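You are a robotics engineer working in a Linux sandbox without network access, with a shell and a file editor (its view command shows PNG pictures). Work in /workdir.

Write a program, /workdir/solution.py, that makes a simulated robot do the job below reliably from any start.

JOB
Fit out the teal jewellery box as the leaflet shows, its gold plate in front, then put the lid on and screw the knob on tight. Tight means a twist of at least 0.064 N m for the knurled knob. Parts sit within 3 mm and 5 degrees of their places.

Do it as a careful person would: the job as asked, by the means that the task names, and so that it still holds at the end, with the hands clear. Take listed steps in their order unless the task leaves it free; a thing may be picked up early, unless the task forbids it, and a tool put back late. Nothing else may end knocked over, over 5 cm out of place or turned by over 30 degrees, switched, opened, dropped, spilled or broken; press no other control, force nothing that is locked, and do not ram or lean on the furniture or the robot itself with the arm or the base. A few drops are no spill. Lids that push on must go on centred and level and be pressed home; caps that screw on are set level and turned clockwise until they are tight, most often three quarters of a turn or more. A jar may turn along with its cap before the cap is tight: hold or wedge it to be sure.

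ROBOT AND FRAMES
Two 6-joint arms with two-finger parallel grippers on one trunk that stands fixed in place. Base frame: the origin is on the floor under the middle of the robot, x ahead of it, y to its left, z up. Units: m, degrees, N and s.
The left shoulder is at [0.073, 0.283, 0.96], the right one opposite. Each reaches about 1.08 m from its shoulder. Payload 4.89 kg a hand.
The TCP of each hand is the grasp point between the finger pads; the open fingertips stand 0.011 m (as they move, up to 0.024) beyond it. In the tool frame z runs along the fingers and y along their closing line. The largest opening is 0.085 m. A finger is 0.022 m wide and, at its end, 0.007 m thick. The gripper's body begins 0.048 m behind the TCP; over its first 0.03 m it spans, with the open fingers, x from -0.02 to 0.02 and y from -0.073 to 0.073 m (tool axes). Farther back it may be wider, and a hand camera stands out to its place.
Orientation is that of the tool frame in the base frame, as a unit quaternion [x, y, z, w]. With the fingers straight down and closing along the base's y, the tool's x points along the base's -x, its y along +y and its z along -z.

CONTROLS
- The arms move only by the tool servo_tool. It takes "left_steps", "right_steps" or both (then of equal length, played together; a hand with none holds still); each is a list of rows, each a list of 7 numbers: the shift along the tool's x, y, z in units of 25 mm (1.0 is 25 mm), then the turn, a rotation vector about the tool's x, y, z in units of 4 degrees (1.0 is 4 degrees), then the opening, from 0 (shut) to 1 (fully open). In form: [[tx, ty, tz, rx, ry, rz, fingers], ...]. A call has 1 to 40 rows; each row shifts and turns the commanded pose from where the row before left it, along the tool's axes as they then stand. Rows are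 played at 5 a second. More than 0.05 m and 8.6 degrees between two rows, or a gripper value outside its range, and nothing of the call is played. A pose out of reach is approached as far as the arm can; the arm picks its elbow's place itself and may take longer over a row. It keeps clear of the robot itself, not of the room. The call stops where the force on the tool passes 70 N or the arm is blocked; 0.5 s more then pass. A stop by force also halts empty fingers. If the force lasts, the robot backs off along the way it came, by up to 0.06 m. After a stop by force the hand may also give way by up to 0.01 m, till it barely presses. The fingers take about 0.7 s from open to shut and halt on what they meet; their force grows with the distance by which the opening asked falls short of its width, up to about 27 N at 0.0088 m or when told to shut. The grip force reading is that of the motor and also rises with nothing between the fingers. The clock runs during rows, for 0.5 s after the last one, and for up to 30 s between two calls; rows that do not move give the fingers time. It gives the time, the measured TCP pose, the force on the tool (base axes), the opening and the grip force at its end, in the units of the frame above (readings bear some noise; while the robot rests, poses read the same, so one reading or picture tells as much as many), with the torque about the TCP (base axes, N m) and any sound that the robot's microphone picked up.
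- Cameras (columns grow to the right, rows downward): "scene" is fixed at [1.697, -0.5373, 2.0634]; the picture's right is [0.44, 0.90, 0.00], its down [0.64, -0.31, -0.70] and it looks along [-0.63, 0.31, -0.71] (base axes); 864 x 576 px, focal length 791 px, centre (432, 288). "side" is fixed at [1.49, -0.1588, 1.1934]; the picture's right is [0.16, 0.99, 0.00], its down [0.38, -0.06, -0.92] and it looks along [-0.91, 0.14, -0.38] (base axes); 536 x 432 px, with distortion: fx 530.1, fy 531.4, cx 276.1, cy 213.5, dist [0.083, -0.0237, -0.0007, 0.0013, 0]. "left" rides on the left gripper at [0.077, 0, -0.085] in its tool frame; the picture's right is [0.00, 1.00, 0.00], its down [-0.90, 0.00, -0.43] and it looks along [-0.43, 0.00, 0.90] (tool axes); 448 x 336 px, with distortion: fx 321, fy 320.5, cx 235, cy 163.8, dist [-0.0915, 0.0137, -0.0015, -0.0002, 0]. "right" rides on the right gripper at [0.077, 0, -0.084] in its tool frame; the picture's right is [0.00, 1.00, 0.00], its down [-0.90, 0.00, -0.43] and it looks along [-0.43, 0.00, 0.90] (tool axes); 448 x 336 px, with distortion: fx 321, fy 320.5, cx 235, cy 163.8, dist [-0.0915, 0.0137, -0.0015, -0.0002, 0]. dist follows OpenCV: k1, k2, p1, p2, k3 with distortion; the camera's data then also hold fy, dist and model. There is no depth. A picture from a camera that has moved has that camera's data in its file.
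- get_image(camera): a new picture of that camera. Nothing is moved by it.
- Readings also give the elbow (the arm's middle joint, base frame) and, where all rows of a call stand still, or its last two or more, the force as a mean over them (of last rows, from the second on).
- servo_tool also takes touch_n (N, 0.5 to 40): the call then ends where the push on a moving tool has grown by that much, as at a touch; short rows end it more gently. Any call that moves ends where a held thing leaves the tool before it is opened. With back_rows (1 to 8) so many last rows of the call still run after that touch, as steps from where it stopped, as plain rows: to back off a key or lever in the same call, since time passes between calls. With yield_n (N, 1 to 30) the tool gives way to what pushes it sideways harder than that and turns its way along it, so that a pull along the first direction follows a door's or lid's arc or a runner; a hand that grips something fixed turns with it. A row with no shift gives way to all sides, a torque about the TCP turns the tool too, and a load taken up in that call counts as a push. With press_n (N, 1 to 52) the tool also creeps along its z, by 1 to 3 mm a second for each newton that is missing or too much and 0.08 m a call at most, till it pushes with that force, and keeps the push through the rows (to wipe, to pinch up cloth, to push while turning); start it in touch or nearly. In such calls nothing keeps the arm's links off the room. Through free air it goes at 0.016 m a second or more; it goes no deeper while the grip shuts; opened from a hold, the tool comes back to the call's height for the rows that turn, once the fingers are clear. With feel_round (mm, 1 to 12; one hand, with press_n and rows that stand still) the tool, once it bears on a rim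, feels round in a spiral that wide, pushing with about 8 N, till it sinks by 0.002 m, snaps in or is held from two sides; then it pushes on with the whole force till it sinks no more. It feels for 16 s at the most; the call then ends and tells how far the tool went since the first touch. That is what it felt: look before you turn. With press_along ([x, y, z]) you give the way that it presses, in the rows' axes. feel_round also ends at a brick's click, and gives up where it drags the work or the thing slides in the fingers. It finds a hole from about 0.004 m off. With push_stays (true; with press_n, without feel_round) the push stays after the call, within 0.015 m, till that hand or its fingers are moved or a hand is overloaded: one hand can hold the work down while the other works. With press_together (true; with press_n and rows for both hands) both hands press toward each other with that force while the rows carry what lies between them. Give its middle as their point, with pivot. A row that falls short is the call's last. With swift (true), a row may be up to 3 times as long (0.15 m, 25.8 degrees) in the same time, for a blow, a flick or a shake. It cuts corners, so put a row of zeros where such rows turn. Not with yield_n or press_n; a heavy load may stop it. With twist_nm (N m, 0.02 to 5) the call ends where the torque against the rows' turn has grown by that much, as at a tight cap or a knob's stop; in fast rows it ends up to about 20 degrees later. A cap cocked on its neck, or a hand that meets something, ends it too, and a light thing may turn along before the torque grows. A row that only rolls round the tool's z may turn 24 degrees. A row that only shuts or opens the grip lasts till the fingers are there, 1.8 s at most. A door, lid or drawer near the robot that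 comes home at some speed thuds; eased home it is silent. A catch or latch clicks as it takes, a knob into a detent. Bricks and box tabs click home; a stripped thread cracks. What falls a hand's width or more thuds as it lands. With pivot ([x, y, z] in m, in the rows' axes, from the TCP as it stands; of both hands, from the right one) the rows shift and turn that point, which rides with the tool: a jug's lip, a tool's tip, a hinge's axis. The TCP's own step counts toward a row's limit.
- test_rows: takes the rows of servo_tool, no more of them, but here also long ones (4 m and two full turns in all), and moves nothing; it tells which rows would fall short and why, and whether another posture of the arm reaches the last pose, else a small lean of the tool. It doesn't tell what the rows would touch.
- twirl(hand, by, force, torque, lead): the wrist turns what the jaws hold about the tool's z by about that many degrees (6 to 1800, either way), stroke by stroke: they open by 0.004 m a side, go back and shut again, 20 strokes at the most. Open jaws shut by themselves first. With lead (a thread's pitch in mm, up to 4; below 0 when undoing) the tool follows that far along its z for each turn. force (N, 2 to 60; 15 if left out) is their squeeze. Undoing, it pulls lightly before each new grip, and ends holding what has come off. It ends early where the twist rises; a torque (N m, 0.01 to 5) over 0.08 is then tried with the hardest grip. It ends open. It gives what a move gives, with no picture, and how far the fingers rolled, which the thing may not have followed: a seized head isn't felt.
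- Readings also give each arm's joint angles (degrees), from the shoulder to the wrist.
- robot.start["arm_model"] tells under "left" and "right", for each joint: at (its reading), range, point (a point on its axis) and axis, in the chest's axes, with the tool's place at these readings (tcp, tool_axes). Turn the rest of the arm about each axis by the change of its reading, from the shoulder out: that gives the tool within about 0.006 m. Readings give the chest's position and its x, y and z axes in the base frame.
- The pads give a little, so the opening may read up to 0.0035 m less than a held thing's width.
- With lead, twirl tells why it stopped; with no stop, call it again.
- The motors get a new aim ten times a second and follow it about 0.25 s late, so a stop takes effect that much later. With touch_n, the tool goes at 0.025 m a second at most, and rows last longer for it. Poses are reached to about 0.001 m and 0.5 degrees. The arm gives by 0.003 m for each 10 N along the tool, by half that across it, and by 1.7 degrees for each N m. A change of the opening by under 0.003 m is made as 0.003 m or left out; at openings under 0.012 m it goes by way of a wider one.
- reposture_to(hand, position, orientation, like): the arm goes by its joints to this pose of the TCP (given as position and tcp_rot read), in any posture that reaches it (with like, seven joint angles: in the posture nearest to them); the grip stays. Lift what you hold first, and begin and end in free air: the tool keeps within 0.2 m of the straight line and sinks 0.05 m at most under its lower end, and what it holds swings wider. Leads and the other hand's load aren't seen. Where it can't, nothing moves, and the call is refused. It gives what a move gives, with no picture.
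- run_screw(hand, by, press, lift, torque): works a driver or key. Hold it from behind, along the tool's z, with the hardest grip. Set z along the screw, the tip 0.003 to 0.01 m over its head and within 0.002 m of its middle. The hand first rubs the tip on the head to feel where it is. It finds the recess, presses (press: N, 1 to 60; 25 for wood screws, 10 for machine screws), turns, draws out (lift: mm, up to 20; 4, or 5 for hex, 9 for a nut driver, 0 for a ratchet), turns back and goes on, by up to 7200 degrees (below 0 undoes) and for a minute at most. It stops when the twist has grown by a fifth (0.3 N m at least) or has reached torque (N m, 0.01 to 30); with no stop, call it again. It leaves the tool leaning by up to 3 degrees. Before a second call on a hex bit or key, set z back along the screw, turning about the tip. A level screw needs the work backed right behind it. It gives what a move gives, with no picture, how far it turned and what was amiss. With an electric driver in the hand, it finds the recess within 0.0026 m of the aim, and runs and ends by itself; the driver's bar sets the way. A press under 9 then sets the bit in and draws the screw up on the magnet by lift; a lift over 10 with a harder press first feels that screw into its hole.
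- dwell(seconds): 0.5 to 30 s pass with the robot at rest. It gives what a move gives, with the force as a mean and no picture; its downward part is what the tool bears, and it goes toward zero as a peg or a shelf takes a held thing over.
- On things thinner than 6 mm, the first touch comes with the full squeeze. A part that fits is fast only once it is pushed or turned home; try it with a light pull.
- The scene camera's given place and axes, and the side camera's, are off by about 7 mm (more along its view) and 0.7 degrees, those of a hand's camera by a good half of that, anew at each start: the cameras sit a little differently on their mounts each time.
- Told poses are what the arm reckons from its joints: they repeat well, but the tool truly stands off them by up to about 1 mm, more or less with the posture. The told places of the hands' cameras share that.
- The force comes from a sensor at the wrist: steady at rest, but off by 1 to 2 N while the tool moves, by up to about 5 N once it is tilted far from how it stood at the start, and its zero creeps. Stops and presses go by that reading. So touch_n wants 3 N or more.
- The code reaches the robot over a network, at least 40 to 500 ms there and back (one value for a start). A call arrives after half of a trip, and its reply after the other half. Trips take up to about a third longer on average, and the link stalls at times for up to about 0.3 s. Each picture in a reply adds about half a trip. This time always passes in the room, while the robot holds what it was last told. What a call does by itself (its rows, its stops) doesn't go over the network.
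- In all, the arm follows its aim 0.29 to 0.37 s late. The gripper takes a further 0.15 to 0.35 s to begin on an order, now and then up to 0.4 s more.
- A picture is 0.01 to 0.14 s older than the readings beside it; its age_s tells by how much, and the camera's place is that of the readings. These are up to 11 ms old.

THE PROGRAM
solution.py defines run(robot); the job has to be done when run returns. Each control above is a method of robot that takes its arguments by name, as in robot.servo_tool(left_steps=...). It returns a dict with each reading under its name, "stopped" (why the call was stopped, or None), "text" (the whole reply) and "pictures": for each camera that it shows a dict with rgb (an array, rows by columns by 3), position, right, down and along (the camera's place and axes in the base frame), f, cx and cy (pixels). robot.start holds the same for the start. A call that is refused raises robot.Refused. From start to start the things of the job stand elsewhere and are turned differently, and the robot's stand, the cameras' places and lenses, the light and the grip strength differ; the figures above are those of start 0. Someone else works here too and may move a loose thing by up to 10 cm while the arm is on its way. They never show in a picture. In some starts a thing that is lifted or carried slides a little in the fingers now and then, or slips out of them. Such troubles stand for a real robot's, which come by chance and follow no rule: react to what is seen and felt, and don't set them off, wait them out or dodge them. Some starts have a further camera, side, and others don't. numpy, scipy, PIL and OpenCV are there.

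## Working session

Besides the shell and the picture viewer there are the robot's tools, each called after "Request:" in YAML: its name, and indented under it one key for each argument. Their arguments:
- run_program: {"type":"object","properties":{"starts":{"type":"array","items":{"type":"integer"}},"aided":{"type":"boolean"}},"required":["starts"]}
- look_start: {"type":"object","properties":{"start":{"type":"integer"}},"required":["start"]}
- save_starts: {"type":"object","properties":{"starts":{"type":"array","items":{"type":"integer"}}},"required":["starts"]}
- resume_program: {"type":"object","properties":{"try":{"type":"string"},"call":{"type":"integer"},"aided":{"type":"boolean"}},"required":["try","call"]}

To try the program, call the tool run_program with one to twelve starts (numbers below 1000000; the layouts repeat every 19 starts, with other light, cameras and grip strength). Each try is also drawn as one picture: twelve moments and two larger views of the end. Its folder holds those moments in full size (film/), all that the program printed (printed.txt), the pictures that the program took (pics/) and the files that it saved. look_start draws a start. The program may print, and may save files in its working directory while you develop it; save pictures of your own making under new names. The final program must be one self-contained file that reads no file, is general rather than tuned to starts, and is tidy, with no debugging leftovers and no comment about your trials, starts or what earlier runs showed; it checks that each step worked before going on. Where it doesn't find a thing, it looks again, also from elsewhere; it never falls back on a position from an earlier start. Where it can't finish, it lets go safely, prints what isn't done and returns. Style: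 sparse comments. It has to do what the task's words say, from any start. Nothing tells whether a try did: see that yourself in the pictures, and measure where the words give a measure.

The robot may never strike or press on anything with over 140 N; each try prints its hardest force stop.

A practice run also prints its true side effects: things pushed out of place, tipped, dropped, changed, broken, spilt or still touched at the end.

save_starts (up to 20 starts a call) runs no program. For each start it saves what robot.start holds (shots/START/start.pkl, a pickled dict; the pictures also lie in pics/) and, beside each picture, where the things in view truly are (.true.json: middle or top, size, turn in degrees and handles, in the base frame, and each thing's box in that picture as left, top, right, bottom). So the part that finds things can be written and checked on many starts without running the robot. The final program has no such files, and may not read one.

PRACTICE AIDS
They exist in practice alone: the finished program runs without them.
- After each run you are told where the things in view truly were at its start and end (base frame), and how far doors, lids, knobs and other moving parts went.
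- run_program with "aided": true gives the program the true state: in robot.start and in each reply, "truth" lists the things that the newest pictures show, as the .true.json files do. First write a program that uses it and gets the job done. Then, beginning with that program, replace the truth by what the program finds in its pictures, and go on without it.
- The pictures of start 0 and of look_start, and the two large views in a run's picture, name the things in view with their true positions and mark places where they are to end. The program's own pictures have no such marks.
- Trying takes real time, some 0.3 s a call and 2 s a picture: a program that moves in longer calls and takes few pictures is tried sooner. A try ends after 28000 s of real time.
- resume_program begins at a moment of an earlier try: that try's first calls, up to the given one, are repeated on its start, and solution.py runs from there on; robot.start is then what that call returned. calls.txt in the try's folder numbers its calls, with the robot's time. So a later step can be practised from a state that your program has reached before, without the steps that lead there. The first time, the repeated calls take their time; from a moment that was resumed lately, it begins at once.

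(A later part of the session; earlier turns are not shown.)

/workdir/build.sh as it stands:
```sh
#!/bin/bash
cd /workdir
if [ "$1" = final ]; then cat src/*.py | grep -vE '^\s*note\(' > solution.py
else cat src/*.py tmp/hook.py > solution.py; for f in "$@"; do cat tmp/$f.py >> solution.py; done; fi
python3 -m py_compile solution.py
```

```bash
cd /workdir && ./build.sh final && wc solution.py && sed -n 1,420p solution.py
```

```text
 1763 10456 82582 solution.py
"""Fits out the teal jewellery box, puts its lid on and screws the knob tight."""
import contextlib
import functools
import itertools

import cv2
import numpy as np
from numpy.linalg import inv
from scipy import ndimage
from scipy.spatial import ConvexHull
from scipy.spatial.transform import Rotation

MM = 0.001
UP = np.array([0.0, 0.0, 1.0])
DOWN = np.diag([-1.0, 1.0, -1.0])


# ---------------------------------------------------------------- poses

def pose(p=(0, 0, 0), R=None):
    T = np.eye(4)
    T[:3, 3] = p
    if R is not None:
        T[:3, :3] = R
    return T


def rot(vec):
    return cv2.Rodrigues(np.asarray(vec, float))[0]


def rot_vec(R):
    return Rotation.from_matrix(R).as_rotvec()


def rx(deg):
    return rot([np.radians(deg), 0, 0])


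def ry(deg):
    return rot([0, np.radians(deg), 0])


def rz(deg):
    return rot([0, 0, np.radians(deg)])


def apply(T, points):
    return np.asarray(points) @ T[:3, :3].T + T[:3, 3]


def nudge(T, step):
    """T shifted and turned in its own axes."""
    return T @ pose(step[:3], rot(step[3:]))


def raised(T, dz):
    return pose((0, 0, dz)) @ T


def yaw_of(T):
    return np.degrees(np.arctan2(T[1, 0], T[0, 0]))


def wrap(deg, period=360):
    return (deg + period / 2) % period - period / 2


def gap(A, B):
    """Distance and angle (degrees) between two poses."""
    D = inv(A) @ B
    return np.linalg.norm(D[:3, 3]), np.degrees(np.linalg.norm(rot_vec(D[:3, :3])))


# ---------------------------------------------------------------- the things, in mm about the middle of each foot

class Part:
    """A convex piece whose outline shows as a step in one colour channel, except behind other pieces."""

    def __init__(self, points, channel=None, contrast=0.2, behind=(), facing=None):
        self.points = np.asarray(points, float) * MM
        self.channel, self.contrast, self.behind, self.facing = channel, contrast, behind, facing


class Kind:
    """`core` are points that show `colour`; the thing looks the same after a turn by `period`."""

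    def __init__(self, name, size, period, colour, core, model, blocks=None):
        self.name, self.period, self.colour, self.model = name, period, colour, model
        self.size = np.array(size, float) * MM
        self.core = np.array(core, float) * MM
        self.corners = np.array(block(size[0], size[1], 0, size[2])) * MM
        self.blocks = bounds(blocks or [self.corners / MM])
        self.middle = UP * self.size[2] / 2
        self.skin = skin(np.vstack([part.points for part in model]))


def skin(points, spacing=8 * MM):
    """Evenly spread points on the convex hull of these."""
    faces = points[ConvexHull(points).simplices]
    weights = np.array([(i, j, 24 - i - j) for i in range(25) for j in range(25 - i)]) / 24
    dense = np.vstack([faces.reshape(-1, 3), (weights @ faces).reshape(-1, 3)])
    return dense[np.unique(np.round(dense / (spacing, spacing, spacing / 2) + 0.01), axis=0, return_index=True)[1]]


def block(length, width, low, high, x=0.0, y=0.0):
    return [(x + i * length / 2, y + j * width / 2, z)
            for i in (-1, 1) for j in (-1, 1) for z in sorted({low, high})]


def bounds(blocks):
    return np.array([(np.min(points, 0), np.max(points, 0)) for points in blocks]) * MM


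def drum(radius, low, high):
    turn = np.linspace(0, 2 * np.pi, 32, endpoint=False)
    return [(radius * np.cos(a), radius * np.sin(a), z) for a in turn for z in sorted({low, high})]


def grid(xs, ys, zs):
    return list(itertools.product(xs, ys, zs))


def walls(length, width, thick, low, high):
    return [piece for side in (-1, 1) for piece in (block(thick, width, low, high, x=side * (length - thick) / 2),
                                                    block(length, thick, low, high, y=side * (width - thick) / 2))]


def ring_pad_model():
    arc = np.linspace(0, np.pi, 9)
    pieces = [block(49, 49.6, 3, 30) + block(46, 46, 0, 0)]
    pieces += [[(x, y + 8 * np.cos(a), 30 + 7.2 * np.sin(a)) for x in (-24.5, 24.5) for a in arc]
               for y in (-16.8, 0, 16.8)]
    return [Part(piece, "pink", 0.25, [(j, 0.5) for j in range(4) if j != i]) for i, piece in enumerate(pieces)]


def pillow_model():
    turn = np.linspace(0, 2 * np.pi, 40, endpoint=False)
    across, up = (np.sign(v) * np.abs(v) ** 0.56 for v in (np.cos(turn), np.sin(turn)))
    return [Part([(end * x, (25 - less) * a, 18.5 + (18.9 - less) * b) for end in (-1, 1)
                  for x, less in ((24.8, 3.8), (20.8, 0)) for a, b in zip(across, up)], "grey", 0.15)]


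def divider(name, length, notches, notch_span):
    ends = (-length / 2, length / 2)
    model = [Part(grid(ends, [2 * side], (0, 26)), "any", 0.1, facing=(0, side, 0)) for side in (-1, 1)]
    model += [Part(grid(ends, (-2, 2), [13 + 13 * side]), "any", 0.1, facing=(0, 0, side)) for side in (-1, 1)]
    kind = Kind(name, (length, 4, 26), 180, "cream", grid(np.linspace(-0.43, 0.43, 8) * length, [0], (5, 21)), model)
    kind.ends = [Part(grid(ends, (-2, 2), [26]), "any", 0.1)]
    kind.notches = [Part(grid((x - 2.2, x + 2.2), [2 * side], notch_span), "any", 0.2, facing=(0, side, 0))
                    for x in notches for side in (-1, 1)]
    return kind


GROOVES, GROOVE_FLOOR = (-37, 0, 37), 8

BOX = Kind("box", (187, 131, 32), 180, "cream", grid((-60, 0, 60), (-58, 58), [32]), [
    Part(block(187, 131, 0, 19.2), "dark", behind=[(1, 2)]),
    Part(block(178.2, 122.1, 19.2, 31.9), "cream"),
    Part(block(163.9, 108, 32, 32), "dark", 0.1)],
    [block(187, 131, 0, 5)] + walls(187, 131, 11.5, 5, 19.2) + walls(178, 122, 7, 19.2, 32))
LID = Kind("lid", (187, 131, 33), 180, "teal", grid((-65, -40, 40, 65), (-35, 0, 35), [33]), [
    Part(block(186.3, 130.4, 0, 32.8), "dark"),
    Part(block(162.8, 107.6, 33, 33), "gold"),
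    Part(block(158.6, 103.6, 33, 33), "plain")],
    [block(187, 131, 0, 33), block(20, 20, 33, 41), block(5, 5, 41, 47)])
RACK = Kind("divider rack", (130, 102, 18), 360, "brown", grid((-45, 0, 45), (-22, -15, 15, 22), [18]), [
    Part(block(129.7, 101.8, 0, 18), "dark", behind=[(1, 2)]),
    Part(block(170, 4, 8, 34, y=37))],
    [block(130, 102, 0, 8)] + [block(130, w, 8, 18, y=s * y) for s in (-1, 1) for w, y in ((31, 18.5), (11, 45.5))])
LONG_DIVIDER = divider("long divider", 170, (-27.75, 27.75), (13, 25))
SHORT_DIVIDER = divider("short divider", 106, [0], (1, 13))
PAD_CORE = grid((-15, 0, 15), (-15, 0, 15), (9, 30))
RING_PAD = Kind("ring pad", (50, 50, 37), 180, "pink", PAD_CORE, ring_pad_model())
PILLOW = Kind("watch pillow", (50, 50, 37), 180, "grey", PAD_CORE, pillow_model())
EARRING_PAD = Kind("earring pad", (50, 50, 37), 90, "blue", PAD_CORE, [
    Part(block(49.5, 49.5, 3, 35.5) + block(47, 47, 0, 37), "blue", 0.25)])
KNOB = Kind("knob", (24.5, 24.5, 18), 1, "gold", grid((-6, 0, 6), (-6, 0, 6), (8, 14)), [
    Part(drum(12, 5.7, 17.8), "gold", 0.25, [(1, 0.5)]),
    Part(drum(8.5, 0, 5.7), "gold", 0.25, [(0, 0.5)])])
DIVIDERS = (LONG_DIVIDER, SHORT_DIVIDER)
PADS = (RING_PAD, PILLOW, EARRING_PAD)

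PLATE = np.array(grid((-12, -6, 0, 6, 12), [-66], (8, 10, 12))) * MM
RIM, FLOOR, LEDGE, BOSS_TOP = 32 * MM, 5 * MM, 18.2 * MM, 42 * MM
CELL = 55.5 * MM
TABLE_GUESS = 0.74


class Solid:
    """Blocks, each given by its lowest and highest corner, at a pose."""

    def __init__(self, blocks, T):
        self.blocks, self.pose = blocks, T

    @property
    def corners(self):
        return apply(self.pose, [corner for low, high in self.blocks for corner in grid(*zip(low, high))])

    def distance(self, points):
        local = apply(inv(self.pose), points)[..., None, :]
        outside = np.maximum(self.blocks[:, 0] - local, local - self.blocks[:, 1])
        return (np.linalg.norm(np.maximum(outside, 0), axis=-1) + np.minimum(outside.max(-1), 0)).min(-1)

    def hides(self, eye, points):
        origin = apply(inv(self.pose), eye)
        rays = apply(inv(self.pose), points) - origin + 1e-9
        limit = 1 - 6 * MM / np.linalg.norm(rays, axis=-1)
        hit = np.zeros(len(rays), bool)
        for low, high in self.blocks:
            a, b = (low - 1.2 * MM - origin) / rays, (high + 1.2 * MM - origin) / rays
            enter, leave = np.minimum(a, b).max(1), np.maximum(a, b).min(1)
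            hit |= (enter < np.minimum(leave, limit)) & (leave > 0)
        return hit


class Thing(Solid):
    def __init__(self, kind, T):
        super().__init__(kind.blocks, T)
        self.kind = kind

    @property
    def centre(self):
        return apply(self.pose, self.kind.middle)

    @property
    def top(self):
        return apply(self.pose, UP * self.blocks[:, 1, 2].max())


def clearance(solids, points):
    return np.min([solid.distance(points) for solid in solids], axis=0)


# ---------------------------------------------------------------- pictures

CHANNELS = {
    "light": (1 / 3, 1 / 3, 1 / 3),
    "dark": (-1 / 3, -1 / 3, -1 / 3),
    "cream": (1.0, 1.0, -2.0),
    "pink": (1.0, -1.0, 0.0),
    "blue": (-1.0, 0.0, 1.0),
    "gold": (1.0, 0.0, -1.0),
    "plain": (-1.0, 0.0, 1.0),
    "grey": (-1.3, -0.3, 0.9),
}
COLOURS = {  # hue, saturation and value, as a share of the table's brightness
    "pink": ((315, 358), (0.35, 1), (0.08, 9)),
    "blue": ((205, 245), (0.4, 1), (0.08, 9)),
    "teal": ((140, 205), (0.12, 1), (0.03, 0.9)),
    "gold": ((27, 58), (0.3, 1), (0.2, 9)),
    "cream": ((28, 70), (0.08, 0.62), (0.2, 9)),
    "brown": ((5, 33), (0.3, 1), (0.06, 0.8)),
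    "grey": ((0, 360), (0, 0.3), (0.08, 0.9)),
}


class Camera:
    """What is learnt about a camera: its error on the mount and its colour cast."""

    def __init__(self):
        self.error = np.zeros(6)
        self.white = None


class View:
    def __init__(self, picture, camera, blind=()):
        self.camera = camera
        self.blind = list(blind)
        axes = np.column_stack([picture[k] for k in ("right", "down", "along")])
        self.told = pose(picture["position"], Rotation.from_matrix(axes).as_matrix())
        self.f = np.array([picture["f"], picture.get("fy", picture["f"])], float)
        self.c = np.array([picture["cx"], picture["cy"]], float)
        self.dist = np.array(picture.get("dist", np.zeros(5)), float)
        self.raw = np.asarray(picture["rgb"], np.float32)
        self.size = np.array(self.raw.shape[1::-1])
        self.balance()

    def balance(self):
        white = self.table_colour() if self.camera.white is None else self.camera.white
        self.rgb = self.raw / white.astype(np.float32)
        self._layers = {}

    def table_colour(self):
        pixels = cv2.blur(self.raw, (5, 5))[::4, ::4].reshape(-1, 3)
        level = pixels.sum(1)
        low, high = np.percentile(level, [75, 95])
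        return np.median(pixels[(level >= low) & (level <= high)], axis=0)

    @property
    def pose(self):
        return nudge(self.told, self.camera.error)

    @property
    def eye(self):
        return self.pose[:3, 3]

    def channel(self, name):
        """One of CHANNELS, or as "any" both brightness and yellowness, for edges of either sign."""
        if name not in self._layers:
            if name == "any":
                mix = np.array([(1 / 3, 1 / 3, 1 / 3), (0.6, 0.6, -1.2)], np.float32)
                self._layers[name] = np.log(self.rgb + 0.15) @ mix.T
            else:
                self._layers[name] = self.rgb @ np.array(CHANNELS[name], np.float32)
        return self._layers[name]

    def mask(self, colour):
        if (colour,) not in self._layers:
            hsv = cv2.cvtColor(cv2.GaussianBlur(self.rgb, (0, 0), 0.8), cv2.COLOR_RGB2HSV)
            low, high = np.array(COLOURS[colour]).T
            mask = ((hsv >= low) & (hsv <= high)).all(2)
            if colour == "grey":
                light = self.channel("light")
                width = int(0.085 * self.f[0] / max(self.pose[2, 3] - TABLE_GUESS, 0.1))
                around = cv2.morphologyEx(cv2.blur(light, (5, 5)), cv2.MORPH_CLOSE, np.ones((width, width)))
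                mask &= (light < 0.75 * around) & (cv2.blur(self.channel("blue"), (5, 5)) > -0.025)
            self._layers[colour,] = mask.astype(np.float32)
        return self._layers[colour,]

    def edges(self):
        """For each of twelve directions, a map of the edges that run that way."""
        if "edges" not in self._layers:
            image = cv2.GaussianBlur(self.channel("any"), (0, 0), 1.0)
            down, right = np.gradient(image, axis=(0, 1))
            across = [np.linalg.norm(down * np.cos(a) - right * np.sin(a), axis=2) for a in np.arange(12) * np.pi / 12]
            maps = [np.clip((across[k] - 2 * across[k - 6]) / 0.03, 0, 1).astype(np.float32) for k in range(12)]
            self._layers["edges"] = np.array([cv2.GaussianBlur(cv2.dilate(m, None), (0, 0), 1.0) for m in maps])
        return self._layers["edges"]

    def edge_at(self, points, headings):
        """How well an edge shows at each point, running that way; and whether the point is in the picture."""
        uv = self.project(points)
        run = self.project(points + 0.002 * headings) - uv
        turn = np.round(np.arctan2(run[..., 1], run[..., 0]) * 12 / np.pi).astype(int) % 12
        u, v = np.moveaxis(np.clip(np.round(uv), 0, self.size - 1).astype(int), -1, 0)
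        inside = self.frames(uv)
        return self.edges()[turn, v, u] * inside, inside

    def shows(self, colour, points, hidden=()):
        """For those of the points that are in sight, whether they have that colour."""
        points = points[self.sees(points, hidden)]
        return sample(self.mask(colour), self.project(points)) if len(points) else np.zeros(0)

    def flat(self, points, at=None):
        q = apply(inv(self.pose if at is None else at), points)
        return q[..., :2] / np.maximum(q[..., 2:], 0.01)

    def bend(self, xy):
        k1, k2, p1, p2, k3 = self.dist[:5]
        x, y = xy[..., 0], xy[..., 1]
        r2 = x * x + y * y
        s = np.minimum(r2, 1.5)
        k = 1 + s * (k1 + s * (k2 + s * k3))
        u = x * k + 2 * p1 * x * y + p2 * (r2 + 2 * x * x)
        v = y * k + 2 * p2 * x * y + p1 * (r2 + 2 * y * y)
        return np.stack([u, v], -1) * self.f + self.c

    def project(self, points, at=None):
        return self.bend(self.flat(points, at))

    def on_plane(self, pixels, z):
        K = np.array([[self.f[0], 0, self.c[0]], [0, self.f[1], self.c[1]], [0, 0, 1]])
        xy = cv2.undistortPoints(np.reshape(pixels, (-1, 1, 2)).astype(float), K, self.dist)[:, 0]
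        T = self.pose
        rays = np.column_stack([xy, np.ones(len(xy))]) @ T[:3, :3].T
        return T[:3, 3] + rays * ((z - T[2, 3]) / np.minimum(rays[:, 2], -0.02))[..., None]

    def hull(self, points):
        xy = self.flat(points)
        return cv2.convexHull((xy * 1000).astype(np.float32), returnPoints=False)[:, 0], xy

    def covers(self, points, xy, margin):
        """Which of the flat picture points lie within `margin` pixels of that solid's outline or in it."""
        order, corners = self.hull(points)
        if len(order) < 3:
            return np.zeros(len(xy), bool)
        a = corners[order]
        d = np.roll(a, -1, 0) - a
        out = np.column_stack([d[:, 1], -d[:, 0]]) / (np.linalg.norm(d, axis=1)[:, None] + 1e-12)
        return (xy @ out.T - (a * out).sum(1)).max(1) * self.f[0] < margin

    def frames(self, uv):
        return ((uv > 3) & (uv < self.size - 4)).all(-1)

    def sees(self, points, hidden=()):
        ok = self.frames(self.project(points))
        for solid in (*self.blind, *hidden):
            ok[ok] = ~solid.hides(self.eye, points[ok])
        return ok


def sample(image, uv):
    uv = np.asarray(uv, np.float32)
    at = uv if uv.ndim == 3 else uv[None]
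    values = cv2.remap(image, at[..., 0], at[..., 1], cv2.INTER_LINEAR, borderMode=cv2.BORDER_REPLICATE)
    return values if uv.ndim == 3 else values[0]


class Marks:
    """Points on a model's outlines, each with the picture edge found nearest to it."""

    def __init__(self, view, model, T, reach, hidden=()):
        eye = apply(inv(T), view.eye)
        parts = [part for part in model if part.channel and (
            part.facing is None or (eye - part.points[0]) @ part.facing > 0.12 * np.linalg.norm(eye))]
        outlines = [self._outline(view, part, model, T) for part in parts] + [(np.zeros((0, 3)),) * 2]
        owner = np.repeat(np.arange(len(outlines)), [len(points) for points, _ in outlines])
        points, headings = (np.concatenate(column) for column in zip(*outlines))
        keep = view.sees(apply(T, points), hidden)
        self.view, self.points, owner = view, points[keep], owner[keep]
        self.uv = view.project(apply(T, self.points))
        tangent = view.project(apply(T, self.points + 0.01 * headings[keep])) - self.uv
        tangent /= np.linalg.norm(tangent, axis=1)[:, None] + 1e-12
        self.normal = np.column_stack([tangent[:, 1], -tangent[:, 0]])
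        self.offset, self.strength = np.zeros((2, len(owner)))
        for index in np.unique(owner):
            own = owner == index
            self.offset[own], self.strength[own] = self._search(parts[index], self.uv[own], self.normal[own], reach)
        self.target = self.uv + self.normal * self.offset[:, None]
```

```bash
cd /workdir && sed -n 420,1010p solution.py
```

```text
        self.target = self.uv + self.normal * self.offset[:, None]

    @staticmethod
    def _outline(view, part, model, T, spacing=5.0):
        order, xy = view.hull(apply(T, part.points))
        after = np.roll(order, -1)
        lengths = np.minimum(np.linalg.norm(xy[after] - xy[order], axis=1) * view.f[0], 1500) + 1e-9
        ends = np.cumsum(lengths)
        s = np.arange(spacing / 2, ends[-1], spacing)
        side = np.searchsorted(ends, s)
        headings = part.points[after[side]] - part.points[order[side]]
        points = part.points[after[side]] - headings * ((ends[side] - s) / lengths[side])[:, None]
        keep = np.ones(len(s), bool)
        for other, margin in part.behind:
            keep &= ~view.covers(apply(T, model[other].points), view.flat(apply(T, points)), margin)
        return points[keep], headings[keep]

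    def _search(self, part, uv, normal, reach):
        steps = np.arange(-reach - 3, reach + 3.01, 0.5)
        line = uv[:, None] + normal[:, None] * steps[None, :, None]
        tangent = normal[:, None, ::-1] * (-1, 1)
        image = self.view.channel(part.channel)
        profile = np.mean([sample(image, line + tangent * k) for k in (-2, -1, 0, 1, 2)], 0)
        slope = -6 * ndimage.gaussian_filter1d(profile, 1.5, axis=1, order=1, mode="nearest")
        if slope.ndim == 3:
            slope = np.linalg.norm(slope, axis=2)
        peak = (slope >= np.roll(slope, 1, 1)) & (slope > np.roll(slope, -1, 1)) & (np.abs(steps) <= reach)
        clear = np.minimum(slope, 2 * part.contrast) if part.channel == "any" else slope
        merit = np.where(peak, np.sqrt(np.maximum(clear, 0)) * (1 - 0.5 * np.abs(steps) / reach), 0)
        at = np.clip(merit.argmax(1), 1, len(steps) - 2)
        left, top, right = (slope[np.arange(len(at)), at + k] for k in (-1, 0, 1))
        offset = steps[at] + 0.25 * (left - right) / np.minimum(left - 2 * top + right, -1e-9)
        seen = merit.max(1) > 0
        return np.where(seen, offset, 0), np.where(seen, np.clip(top / part.contrast * 1.5 - 0.5, 0, 1), 0)

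    def misses(self, T, at=None):
        return ((self.view.project(apply(T, self.points), at) - self.target) * self.normal).sum(1)

    def agreement(self, slack=1.5):
        return self.strength * np.exp(-0.5 * (self.offset / slack) ** 2)


def best(entries):
    return max(entries, key=lambda entry: entry[0], default=(0.0, None))


def solve(misses, weights, start, scale, spread):
    """Robust Gauss-Newton steps; `spread` is how far each unknown is expected to lie from zero."""
    x = np.array(start, float)
    for _ in range(3):
        r = misses(x)
        J = np.column_stack([(misses(x + e * 1e-5) - r) / 1e-5 for e in np.eye(len(x))])
        w = weights / (1 + (r / scale) ** 2) / scale ** 2
        prior = 1 / np.square(spread)
        x = x - np.linalg.solve(J.T @ (J * w[:, None]) + np.diag(prior), J.T @ (w * r) + prior * x)
    return x


def fit(views, model, T, freedom, reaches=(10, 6, 4, 2.5, 2.5), hidden=()):
    """Moves T till the model's outlines lie on the pictures' edges; gives it and the share that agrees."""
    spread = np.array(freedom, float)
    free = spread > 0
    step = np.zeros(6)

    def moved(x):
        step[free] = x
        return nudge(T, step)

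    x = np.zeros(free.sum())
    for reach in reaches:
        marks = [Marks(view, model, moved(x), reach, hidden) for view in views]
        weights = np.concatenate([m.strength for m in marks])
        if weights.sum() < 6:
            return moved(x), 0.0
        x = solve(lambda y: np.concatenate([m.misses(moved(y)) for m in marks]),
                  weights / 4, x, reach / 4, spread[free])
    return moved(x), agreement(views, model, moved(x), hidden)


def agreement(views, model, T, hidden=(), slack=1.5):
    votes = np.concatenate([Marks(view, model, T, 2 * slack, hidden).agreement(slack) for view in views])
    return votes.sum() / max(len(votes), 12)


ON_TABLE = (0.02, 0.02, 0.001, 0, 0, 0.5)
ANYWHERE = (0.01, 0.01, 0.01, 0.4, 0.4, 0.4)


def pattern(view, kind, T):
    """How well grooves, studs, rosette or bore lie where T has them; None if they face away."""
    def level(channel, points):
        return sample(view.channel(channel), view.project(apply(T, np.array(points) * MM)))

    eye = apply(inv(T), view.eye)
    facing = eye[2] / np.linalg.norm(eye)
    if kind is KNOB and abs(facing) > 0.4:
        z = 18 * (facing > 0)
        bore = np.clip(3 * (1 - level("light", drum(1, z, z)).mean() / np.median(level("light", drum(5.5, z, z)))), 0, 1)
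        return 1 - bore if facing > 0 else bore
    if facing < 0.4:
        return None
    if kind is RING_PAD:
        along = (-16, -8, 0, 8, 16)
        crests = level("pink", grid(along, (-16.8, 0, 16.8), [37])).reshape(5, 3)
        grooves = level("pink", grid(along, (-10, -8.4, -6.8, 6.8, 8.4, 10), [33])).reshape(5, 2, 3).min(2)
        return np.clip(4 * (1 - np.median(2 * grooves / (crests[:, 1:] + crests[:, :-1] + 1e-3))), 0, 1)
    if kind is EARRING_PAD:
        studs, plain = level("light", block(22, 22, 37, 37)), level("light", drum(5, 37, 37))
        paler = level("gold", block(22, 22, 37, 37)) - level("gold", drum(5, 37, 37)).mean()
        return np.clip(4 * np.median(paler + np.abs(studs - plain.mean())), 0, 1)
    if kind is LID:
        return np.clip(4 * (np.median(level("gold", drum(16, 34, 34))) - np.median(level("gold", drum(32, 33, 33)))), 0, 1)
    return 1.0


def likeness(views, kind, T, hidden=()):
    """From 0 to 1: outlines, colour and pattern together."""
    colour = [view.shows(kind.colour, apply(T, kind.core), hidden) for view in views]
    seeing = [view for view, points in zip(views, colour) if len(points) >= len(kind.core) / 3]
    if not seeing:
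        return 0.0
    if kind in DIVIDERS:
        marks = [min(1, 1.5 * agreement(seeing, kind.notches, T, hidden))]
    else:
        marks = [mark for mark in (pattern(view, kind, T) for view in seeing) if mark is not None] or [0.5]
    return agreement(seeing, kind.model, T, hidden) * (0.4 + 0.6 * np.concatenate(colour).mean()) * (0.6 + 0.4 * np.mean(marks))


def in_sight(view, kind, T):
    return view.sees(apply(T, kind.corners)).mean()


def patches(views, kind, middle, span, feet, count, known=()):
    """Places with a patch of the thing's colour and size, with its foot at one of those heights."""
    cell = 3 * MM
    offsets = np.arange(-span, span, cell)
    x, y = np.meshgrid(middle[0] + offsets, middle[1] + offsets)
    half = kind.size[:2] / 2
    reach = int(np.linalg.norm(half + 0.02) / cell)
    around = np.stack(np.meshgrid(*[np.arange(-reach, reach + 1) * cell] * 2), -1)
    answers, labels = [], []
    for foot in feet:
        points = np.column_stack([x.ravel(), y.ravel(), np.full(x.size, foot + 0.6 * kind.size[2])])
        votes, seen = np.zeros((2, *x.shape), np.float32)
        for view in views:
            ok = view.sees(points)
            for twin in known:
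                ok &= ~view.covers(twin.corners, view.flat(points), 2) | (twin.kind is not kind)
            seen += ok.reshape(x.shape)
            votes += ok.reshape(x.shape) * sample(view.mask(kind.colour), view.project(points).reshape(*x.shape, 2))
        for yaw in np.arange(0, 180, 7.5) if half[0] > 0.04 else (0, 45):
            out = (np.abs(around @ rz(yaw)[:2, :2]) - half).max(-1)
            inner, band = out < -min(cell, half[1] / 2), (out > cell) & (out < 5 * cell)
            shape = (inner / inner.sum() - 0.8 * band / band.sum()).astype(np.float32)
            answers.append(cv2.filter2D(votes / np.maximum(seen, min(len(views), 2)), -1, shape))
            labels.append((foot, yaw))
    score = np.max(answers, 0)
    found = []
    while len(found) < count and score.max() > 0.25:
        at = np.unravel_index(score.argmax(), score.shape)
        foot, yaw = labels[np.argmax([answer[at] for answer in answers])]
        found.append(pose((x[at], y[at], foot), rz(yaw)))
        score[np.hypot(x - x[at], y - y[at]) < 1.7 * half[1]] = 0
    return found


def best_fit(views, kind, starts, freedom, hidden=(), wide=9 * MM):
    """Fits the thing from each of these poses; gives the likeness and the pose of the best."""
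    wide = max(wide * views[0].f[0] / np.linalg.norm(views[0].eye - starts[0][:3, 3]), 5)
    reaches = (wide, wide * 0.7, wide * 0.45, min(4, wide / 2), 2.5)
    tried = [fit(views, kind.model, T, freedom, reaches, hidden)[0] for T in starts]
    return best((likeness(views, kind, T, hidden), T) for T in tried)


def best_turn(views, kind, T, freedom=ON_TABLE):
    large = kind.size[0] > 0.08
    starts = [T @ pose(R=rz(turn)) for turn in range(0, kind.period, 180 if large else 30)]
    return best_fit(views, kind, starts, freedom, wide=0.018 if large else 0.009)


def detect(view, kind, table, count=4, freedom=ON_TABLE):
    """Things of that kind that stand on the table, the likeliest first."""
    places = patches([view], kind, view.on_plane(view.c, table)[0], 0.5, [table], count)
    found = [best_turn([view], kind, T, freedom) for T in places]
    found = [(score, T) for score, T in found if score > 0.3 and in_sight(view, kind, T) >= 0.5]
    return sorted(found, key=lambda entry: -entry[0])


def turned(kind, T, R):
    """T with the thing turned about its middle, in its own axes."""
    return T @ pose(kind.middle - R @ kind.middle, R)


def distinct(ranked, count, alike):
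    kept = []
    for entry in ranked:
        if len(kept) < count and not any(alike(entry, other) for other in kept):
            kept.append(entry)
    return kept


def room_under(kind, T, table, known):
    """How far the thing could sink before it meets the table or a known thing."""
    points = apply(T, kind.skin)
    sinks = np.arange(0, points[:, 2].min() - table, MM)
    met = [sink for sink in sinks if clearance(known, points - sink * UP).min() < 0]
    return min(met, default=points[:, 2].min() - table)


def colour_guesses(views, kind, spot, table, known):
    """For each patch of the thing's colour, poses on each face and the tilted ones that keep best within the patch."""
    turns = Rotation.random(3000, random_state=1).as_matrix()
    for T in patches(views, kind, spot, 0.16, table + np.arange(0, 0.06, 0.007), 3, known):
        if kind is LID:
            yield [turned(kind, T, R) for R in (np.eye(3), rx(14), rx(-14), ry(14), ry(-14))]
            continue
        points = apply(T, kind.middle) + 0.95 * (kind.skin - kind.middle) @ turns.transpose(0, 2, 1)
        inside = sum(sample(cv2.GaussianBlur(view.mask(kind.colour), (0, 0), 3), view.project(points)).mean(1)
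                     for view in views)
        ranked = list(T[:3, :3].T @ turns[np.argsort(-inside)[:300]])
        tilted = [turned(kind, T, R) for R in distinct(ranked, 8, lambda A, B: np.trace(A.T @ B) > 2.7)]
        faces = [rz(yaw) @ R for R in (np.eye(3), rx(90), ry(90)) for yaw in range(0, 180, 30)]
        level = [raised(turned(kind, T, R), 0.012) for R in faces]
        yield [raised(U, -room_under(kind, U, table, known)) for U in level[:6]]
        yield [raised(U, -room_under(kind, U, table, known)) for U in level[6:]]
        yield tilted


def free_lines(views, spot, table, known):
    """Straight edges in space that several pictures agree on and that no known thing accounts for."""
    heights = table + np.arange(0, 0.076, 0.002)
    along = np.linspace(0.05, 0.95, 8)[:, None]
    lines = []
    for view in views:
        for layer in np.moveaxis(view.channel("any"), 2, 0):
            grey = np.clip(cv2.GaussianBlur(layer, (0, 0), 0.8) * 150 + 200 - 100 * (layer.mean() > 0), 0, 255)
            found = cv2.createLineSegmentDetector().detect(grey.astype(np.uint8))[0]
            for ends in () if found is None else found.reshape(-1, 2, 2):
                a, b = view.on_plane(ends, heights[:, None]).transpose(1, 0, 2)
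                if np.linalg.norm(ends[1] - ends[0]) < 28 or np.linalg.norm((a[9] + b[9]) / 2 - spot) > 0.18:
                    continue
                run = (b[None] - a[:, None])[:, :, None]
                shown = [other.edge_at(a[:, None, None] + run * along, run) for other in views if other is not view]
                score = sum(edge.sum(-1) for edge, _ in shown) / np.maximum(sum(ok.sum(-1) for _, ok in shown), 12)
                i, j = np.unravel_index(score.argmax(), score.shape)
                if score[i, j] > 0.5 and np.median(clearance(known, a[i] + run[i, j] * along)) > 2.2 * MM:
                    lines.append((score[i, j] * np.linalg.norm(run[i, j]) ** 0.5, a[i], b[j]))
    return [line[1:] for line in sorted(lines, key=lambda line: -line[0])[:60]]


def wire_score(views, kind, poses):
    """For many poses of a divider, the share of its visible edges that show."""
    half = kind.size[0] / 2
    rows = [((x, y, z), (1, 0, 0)) for x, y, z in grid(np.linspace(-0.96, 0.96, 14) * half, (-2 * MM, 2 * MM), (0, 0.026))]
    rows += [((x, y, z), (0, 0, 1)) for x, y, z in grid((-half, half), (-2 * MM, 2 * MM), (0.005, 0.011, 0.015, 0.021))]
    points, headings = np.array(rows).transpose(1, 0, 2)
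    outward = np.sign(points - kind.middle) * (np.abs(points - kind.middle) > kind.size / 2 - 0.1 * MM)
    R = np.array(poses)[:, :3, :3].transpose(0, 2, 1)
    world = points @ R + np.array(poses)[:, None, :3, 3]
    total, count = 0, 0
    for view in views:
        visible = (((view.eye - world) @ R.transpose(0, 2, 1)) * outward).max(-1) > 0.02
        edge, inside = view.edge_at(world, headings @ R)
        total, count = total + (edge * visible).sum(1), count + (inside * visible).sum(1)
    return total / np.maximum(count, 100)


def divider_guesses(views, kind, spot, table, known):
    """Poses of the divider that have one of its long edges on a line that was seen."""
    def possible(poses):
        cores = np.array([apply(T, kind.core) for T in poses])
        free = (np.minimum(clearance(known, cores), cores[..., 2] - table) > -1.5 * MM).all(1)
        scores = wire_score(views, kind, poses) * free
        return scores.max(), poses[scores.argmax()]

    found = []
    for a, b in free_lines(views, spot, table, known):
        run = (b - a) / np.linalg.norm(b - a)
        side = np.cross(UP, run) / np.linalg.norm(np.cross(UP, run))
        line = pose((a + b) / 2, np.column_stack([run, side, np.cross(run, side)]))
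        slack = max(kind.size[0] - np.linalg.norm(b - a), 0) / 2 + 5 * MM
        _, T = possible([line @ pose((x, 0, 0), rx(roll)) @ pose((0, y, 0))
                         for x, roll, y in grid((-slack, 0, slack), range(0, 360, 10), (-2 * MM, 2 * MM))])
        shift = apply(inv(line), T[:3, 3])[0]
        found.append(possible([T @ pose((x - shift, 0, 0)) for x in np.arange(-slack, slack, 2 * MM)]))
    ranked = [T for score, T in sorted(found, key=lambda entry: -entry[0]) if score > 0.3]
    for T in distinct(ranked, 6, lambda A, B: np.linalg.norm(apply(A, kind.middle) - apply(B, kind.middle)) < 3 * MM):
        yield [T]


def plausibility(kind, T, table, known):
    """Low where the thing would be inside something, float, or stand tilted with nothing to lean on."""
    core, skin = apply(T, kind.core), apply(T, kind.skin)
    if min(clearance(known, core).min(), core[:, 2].min() - table) < -2 * MM:
        return 0.0
    level = np.abs(T[2, :3]).max() > np.cos(np.radians(7))
    leans = clearance(known, skin).min() < 4 * MM
    stands = abs(skin[:, 2].min() - table) < 3 * MM
    return 1.0 if level and (leans or stands) else 0.92 if leans else 0.7


def recognise(views, kind, spot, table, known):
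    """The likeness and the pose of a thing that may lie in any way near the spot."""
    wide = 3 * MM if kind in DIVIDERS else 18 * MM if kind is LID else 9 * MM
    flips = [np.eye(3), rx(180)] + [rz(90), rz(90) @ rx(180)] * (kind in PADS)
    shakes = [turn(angle) for turn in (rx, ry, rz) for angle in (-20, 20)]

    def rated(starts):
        score, T = best_fit(views, kind, starts, ANYWHERE, known, wide)
        if score > 0.2 and kind is not LID:
            score, T = best_fit(views, kind, [turned(kind, T, R) for R in flips], ANYWHERE, known, 3 * MM)
        return score * plausibility(kind, T, table, known), T

    guesses = (divider_guesses if kind in DIVIDERS else colour_guesses)(views, kind, spot, table, known)
    found = best(map(rated, guesses))
    for _ in range(3):
        if 0.2 < found[0] < 0.75:
            found = best([found, rated([turned(kind, found[1], R) for R in shakes])])
    return found


def calibrate(views, camera, T):
    """Finds the camera's error on its mount and the box's pose together, from pictures of the box."""
    spread = np.array([4 * MM, 4 * MM, 10 * MM, 0.01, 0.01, 0.01, 0.02, 0.02, 0.03, 0.1])

    def box(x):
        return nudge(T, [*x[6:9], 0, 0, x[9]])

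    def attempt(shift):
        camera.error = np.append(shift, np.zeros(3))
        x = np.concatenate([camera.error, views[-1].told[:3, :3] @ shift * (1, 1, 0), [0]])
        for reach in (14, 10, 8, 6, 4, 3, 2.5, 2):
            marks = [Marks(view, BOX.model, box(x), reach) for view in views]
            x = solve(lambda y: np.concatenate([m.misses(box(y), nudge(m.view.told, y[:6])) for m in marks]),
                      np.concatenate([m.strength for m in marks]) / 4, x, reach / 4, spread)
            camera.error = x[:6]
        return agreement(views, BOX.model, box(x)), x

    tried = []
    for shift in sorted(np.array(grid((0, -7, 7, -14, 14), (0, -7, 7, -14, 14), [0])) * MM, key=np.linalg.norm):
        tried.append(attempt(shift))
        if tried[-1][0] > 0.85:
            break
    share, x = best(tried)
    camera.error = x[:6]
    return box(x), share


def plate_in_front(views, T, hidden):
    """Above 0 if the gold plate is on the box's -y side, below 0 if on the other, None if neither is in sight."""
    votes = []
    for view, side in itertools.product(views, (1, -1)):
        points = apply(T, PLATE * (1, side, 1))
        sight = view.eye - points.mean(0)
        facing = -side * T[:3, 1] @ sight / np.linalg.norm(sight)
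        if facing * view.f[0] / np.linalg.norm(sight) > 200:
            votes += list(side * (2 * view.shows("gold", points, hidden) - 1))
    return np.mean(votes) if len(votes) >= 10 else None


# ---------------------------------------------------------------- the arms

FULL_OPENING = 0.085
STILL = [0] * 6
BODY = bounds([block(40, 146, -78, -48), block(60, 50, -115, -68, x=72), block(84, 84, -290, -78)])


class Failed(Exception):
    """The job cannot be finished."""


class Mishap(Exception):
    """A step went wrong in a way that another look and another try may mend."""


def tip_reach(width):
    """How far the fingertips stand beyond the TCP."""
    return 0.0242 - 0.0133 * (max(width, 0) / FULL_OPENING) ** 2.6


def finger_blocks(width):
    tip, y = tip_reach(width) / MM, width / MM / 2
    return bounds([block(*sizes, 0, side * (y + sizes[1] / 2)) for side in (-1, 1) for sizes in (
        (22, 7, tip - 18, tip), (22, 15, tip - 42, tip - 18), (36, 32, tip - 65, tip - 42))])


@functools.lru_cache(None)
def hand_points(width):
    """Points all over the fingers, the gripper's body, the camera and the wrist."""
    points = []
    for (low, high), spacing in zip([*finger_blocks(width), *BODY], (4, 7, 14, 4, 7, 14, 25, 25, 50)):
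        points += grid(*[np.linspace(a, b, int((b - a) / spacing / MM) + 2) for a, b in zip(low, high)])
    return np.array(points)


def lean_of(T):
    return np.degrees(np.arccos(np.clip(-T[2, 2], -1, 1)))


def backed(T, distance):
    return T @ pose((0, 0, -distance))


def eased(distance, angle, step):
    """Shares of a move, in steps that suit one row and are shorter at both ends."""
    count = int(np.ceil(max(distance / step, angle / 7, 1e-3)))
    weights = np.ones(count) if count < 3 else np.array([0.3, 0.7] + [1] * (count - 2) + [0.7, 0.3])
    return np.cumsum(weights) / weights.sum()


class Arm:
    def __init__(self, robot, side):
        self.robot, self.side = robot, side
        self.reading = robot.start
        self.aim = self.pose
        self.opening = FULL_OPENING
        self.load = self.held = self.hold = None
        model = robot.start["arm_model"][side]
        real = [i for i, axis in enumerate(model["axis"]) if np.any(axis)]
        self.chest = pose(robot.start["chest position"], np.array(robot.start["chest axes"]).T)
        self.rest, self.limits, self.pivots, self.axes = (
            np.array(model[key], float)[real] for key in ("at", "range", "point", "axis"))
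        self.axes /= np.linalg.norm(self.axes, axis=1)[:, None]
        self.rest_tool = pose(model["tcp"], Rotation.from_matrix(np.array(model["tool_axes"]).T).as_matrix())
        self.base = apply(self.chest, self.pivots[0])

    def read(self, name):
        return self.reading[f"{self.side}_{name}"]

    @property
    def pose(self):
        return pose(self.read("position"), Rotation.from_quat(self.read("tcp_rot")).as_matrix())

    @property
    def width(self):
        return self.read("grip_width")

    @property
    def fingers(self):
        return Solid(finger_blocks(self.width), self.pose)

    @property
    def hand(self):
        return Solid(np.vstack([finger_blocks(self.width), BODY]), self.pose)

    def range_to(self, points):
        return np.linalg.norm((points - self.base)[..., :2], axis=-1)

    def chain(self, q):
        """The tool's pose and each joint's axis and pivot at these angles."""
        moved, joints = self.chest, []
        for axis, pivot, angle in zip(self.axes, self.pivots, np.radians(q - self.rest)):
            joints.append((moved[:3, :3] @ axis, apply(moved, pivot)))
            R = rot(axis * angle)
            moved = moved @ pose(pivot - R @ pivot, R)
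        return (moved @ self.rest_tool, *np.array(joints).transpose(1, 0, 2))

    def joints_for(self, T):
        """Joint angles for that tool pose in the arm's present kind of posture, or None."""
        q = self.rest.copy()
        for _ in range(30):
            tool, axes, pivots = self.chain(q)
            miss = np.concatenate([T[:3, 3] - tool[:3, 3], rot_vec(T[:3, :3] @ tool[:3, :3].T)])
            if np.abs(miss).max() < 3e-4:
                q[-1] = wrap(q[-1])
                return q
            J = np.vstack([np.cross(axes, tool[:3, 3] - pivots).T, axes.T])
            step = np.degrees(J.T @ np.linalg.solve(J @ J.T + 1e-5 * np.eye(6), miss))
            step[:-1] *= min(1, 20 / (np.abs(step[:-1]).max() + 1e-9))
            q += step
            q[:-1] = np.clip(q[:-1], *self.limits[:-1].T)
        return None

    def posture(self, T, bend=12):
        """The same, but None also near a joint's limit or with less than that bend left in the elbow."""
        q = self.joints_for(T)
        room = np.array([5, 5, bend, 5, 5, 6])
        inside = q is not None and ((q > self.limits[:, 0] + room) & (q < self.limits[:, 1] - room)).all()
        return q if inside and 25 < q[4] < 155 else None

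    def within_reach(self, T):
        """T, drawn toward the arm's base as far as the elbow needs."""
        inward = (self.base - T[:3, 3]) * (1, 1, 0)
        for back in np.arange(0, 0.12, 0.005):
            U = pose(back * inward / np.linalg.norm(inward)) @ T
            q = self.joints_for(U)
            if q is not None and q[2] > self.limits[2, 0] + 4:
                return U
        return T

    def swing(self, A, B):
        """Poses between A and B along which the joints turn evenly."""
        a, b = self.joints_for(A), self.joints_for(B)
        if a is None or b is None:
            return []
        samples = [self.chain(a + (b - a) * s)[0] for s in np.linspace(0, 1, 9)]
        distance, angle = 8 * np.max([gap(*pair) for pair in zip(samples, samples[1:])], 0)
        return [self.chain(a + (b - a) * s)[0] for s in eased(1.1 * distance, 1.1 * angle, 0.035)[:-1]]

    def play(self, rows, **options):
        """Plays the rows with the present opening; False if they were stopped."""
        rows = [[*map(float, row), float(self.opening / FULL_OPENING)] for row in rows]
        for first in range(0, len(rows), 40):
            self.reading = self.robot.servo_tool(**{f"{self.side}_steps": rows[first:first + 40]}, **options)
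            if self.load:
                self.load.pose = self.pose @ self.held
                if self.width < 0.55 * self.hold.width or self.read("grasp_force") < 5:
                    name, self.load, self.aim = self.load.kind.name, None, self.pose
                    raise Mishap(f"the {name} has slipped out")
            if self.reading["stopped"]:
                return False
        return True

    def steer(self, targets, step, **options):
        """Goes straight from target to target; what the joints' play leaves over is taken out by the next move."""
        poses = [self.aim]
        for B in targets:
            A = poses[-1]
            D = inv(A) @ B
            if np.any(np.array(gap(A, B)) > (0.02 * MM, 0.01)):
                poses += [nudge(A, s * np.append(D[:3, 3], rot_vec(D[:3, :3]))) for s in eased(*gap(A, B), step)]
        steps = [inv(A) @ B for A, B in zip(poses, poses[1:])]
        rows = [[*(D[:3, 3] / 0.025), *(np.degrees(rot_vec(D[:3, :3])) / 4)] for D in steps]
        done = self.play(rows + [STILL], **options)
        miss = inv(targets[-1]) @ self.pose
        done = done and np.linalg.norm(miss[:3, 3]) < 5 * MM
        self.aim = nudge(targets[-1], 0.6 * np.append(miss[:3, 3], rot_vec(miss[:3, :3]))) if done else self.pose
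        return done

    def move(self, *targets):
        if not self.steer(targets, 0.035):
            raise Mishap(f"the {self.side} arm was stopped on its way")

    def meets(self, T, newtons):
        """Goes slowly toward T; True if a push of that size ends it sooner."""
        return not self.steer([T], 0.003, touch_n=float(newtons))

    def grip(self, width):
        self.opening = float(np.clip(width, 0, FULL_OPENING))
        self.play([STILL] * 2)

    def release(self):
        self.load = None
        self.grip(self.hold.width + 0.007)

    def withdraw(self, distance):
        self.steer([backed(self.aim, distance)], 0.015)


# ---------------------------------------------------------------- ways to hold the things

class Grip:
    """The tool's pose on a thing; the hand may stop `slack` short of it."""

    def __init__(self, tool, width, opening, slack=0.0, cost=0.0):
        self.tool, self.width, self.opening, self.slack, self.cost = tool, width, opening, slack, cost


def grips_on(kind, frames, width, plays, depths, offsets, leans, slack):
    """Grips from above on the thing as it lies in each frame; sizes in mm, the first of each choice is the best."""
    found = []
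    for R, (i, play), (j, depth), (k, offset), lean in itertools.product(
            frames, enumerate(plays), enumerate(depths), enumerate(offsets), leans):
        axes, side = ry(lean) @ DOWN, -1 if lean > 0 else 1
        top = kind.size[2] / 2 if abs(R[2, 2]) > 0.5 else kind.size[int(kind in DIVIDERS)] / 2
        corner = np.array([-offset - side * np.interp(abs(lean), (0, 20), (11, 3)), 0, top / MM - depth]) * MM
        tool = pose(kind.middle, R) @ pose(corner - axes @ [side * 11 * MM, 0, tip_reach(width * MM)], axes)
        found.append(Grip(tool, width * MM, (width + play) * MM, slack * MM, 25 * (i + j) + 8 * k))
    return found


def frames(step, faces=(0,)):
    return [rz(turn) @ ry(face) for turn in range(0, 360, step) for face in faces]


LEANS = (0, 10, -10, 20, -20, 30, -30, 38, -38, 45, -45, 52, -52)
FACES = (0, 90, 180, 270)
EDGEWAYS = [rx(side) @ R for side in (90, -90) for R in frames(180)]
GRIPS = {
    LONG_DIVIDER: grips_on(LONG_DIVIDER, frames(180), 4, (12, 8), (14.5, 9), (12, 45), LEANS[:7], 3),
    SHORT_DIVIDER: grips_on(SHORT_DIVIDER, frames(180), 4, (12, 8), (14.5, 9), (-17, 20, 32), LEANS[:7], 3),
    LID: grips_on(LID, frames(10), 22, [18], [-2.5], [0], LEANS, 1.5),
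    KNOB: grips_on(KNOB, frames(15, FACES), 24, (14, 8), [15.5], [0], LEANS, 3),
    **{kind: grips_on(kind, frames(90, FACES), 49.7, (14, 8), (25, 16, 8), [0], LEANS, 3) for kind in PADS},
}
EDGE_GRIPS = {
    LONG_DIVIDER: grips_on(LONG_DIVIDER, EDGEWAYS, 26, (12, 7), [8], (52, -52, 70, -70, 5, -5), LEANS[:5], 5.5),
    SHORT_DIVIDER: grips_on(SHORT_DIVIDER, EDGEWAYS, 26, (12, 7), [8], (36, -36, 22, -22, 44, -44), LEANS[:5], 5.5),
}
```

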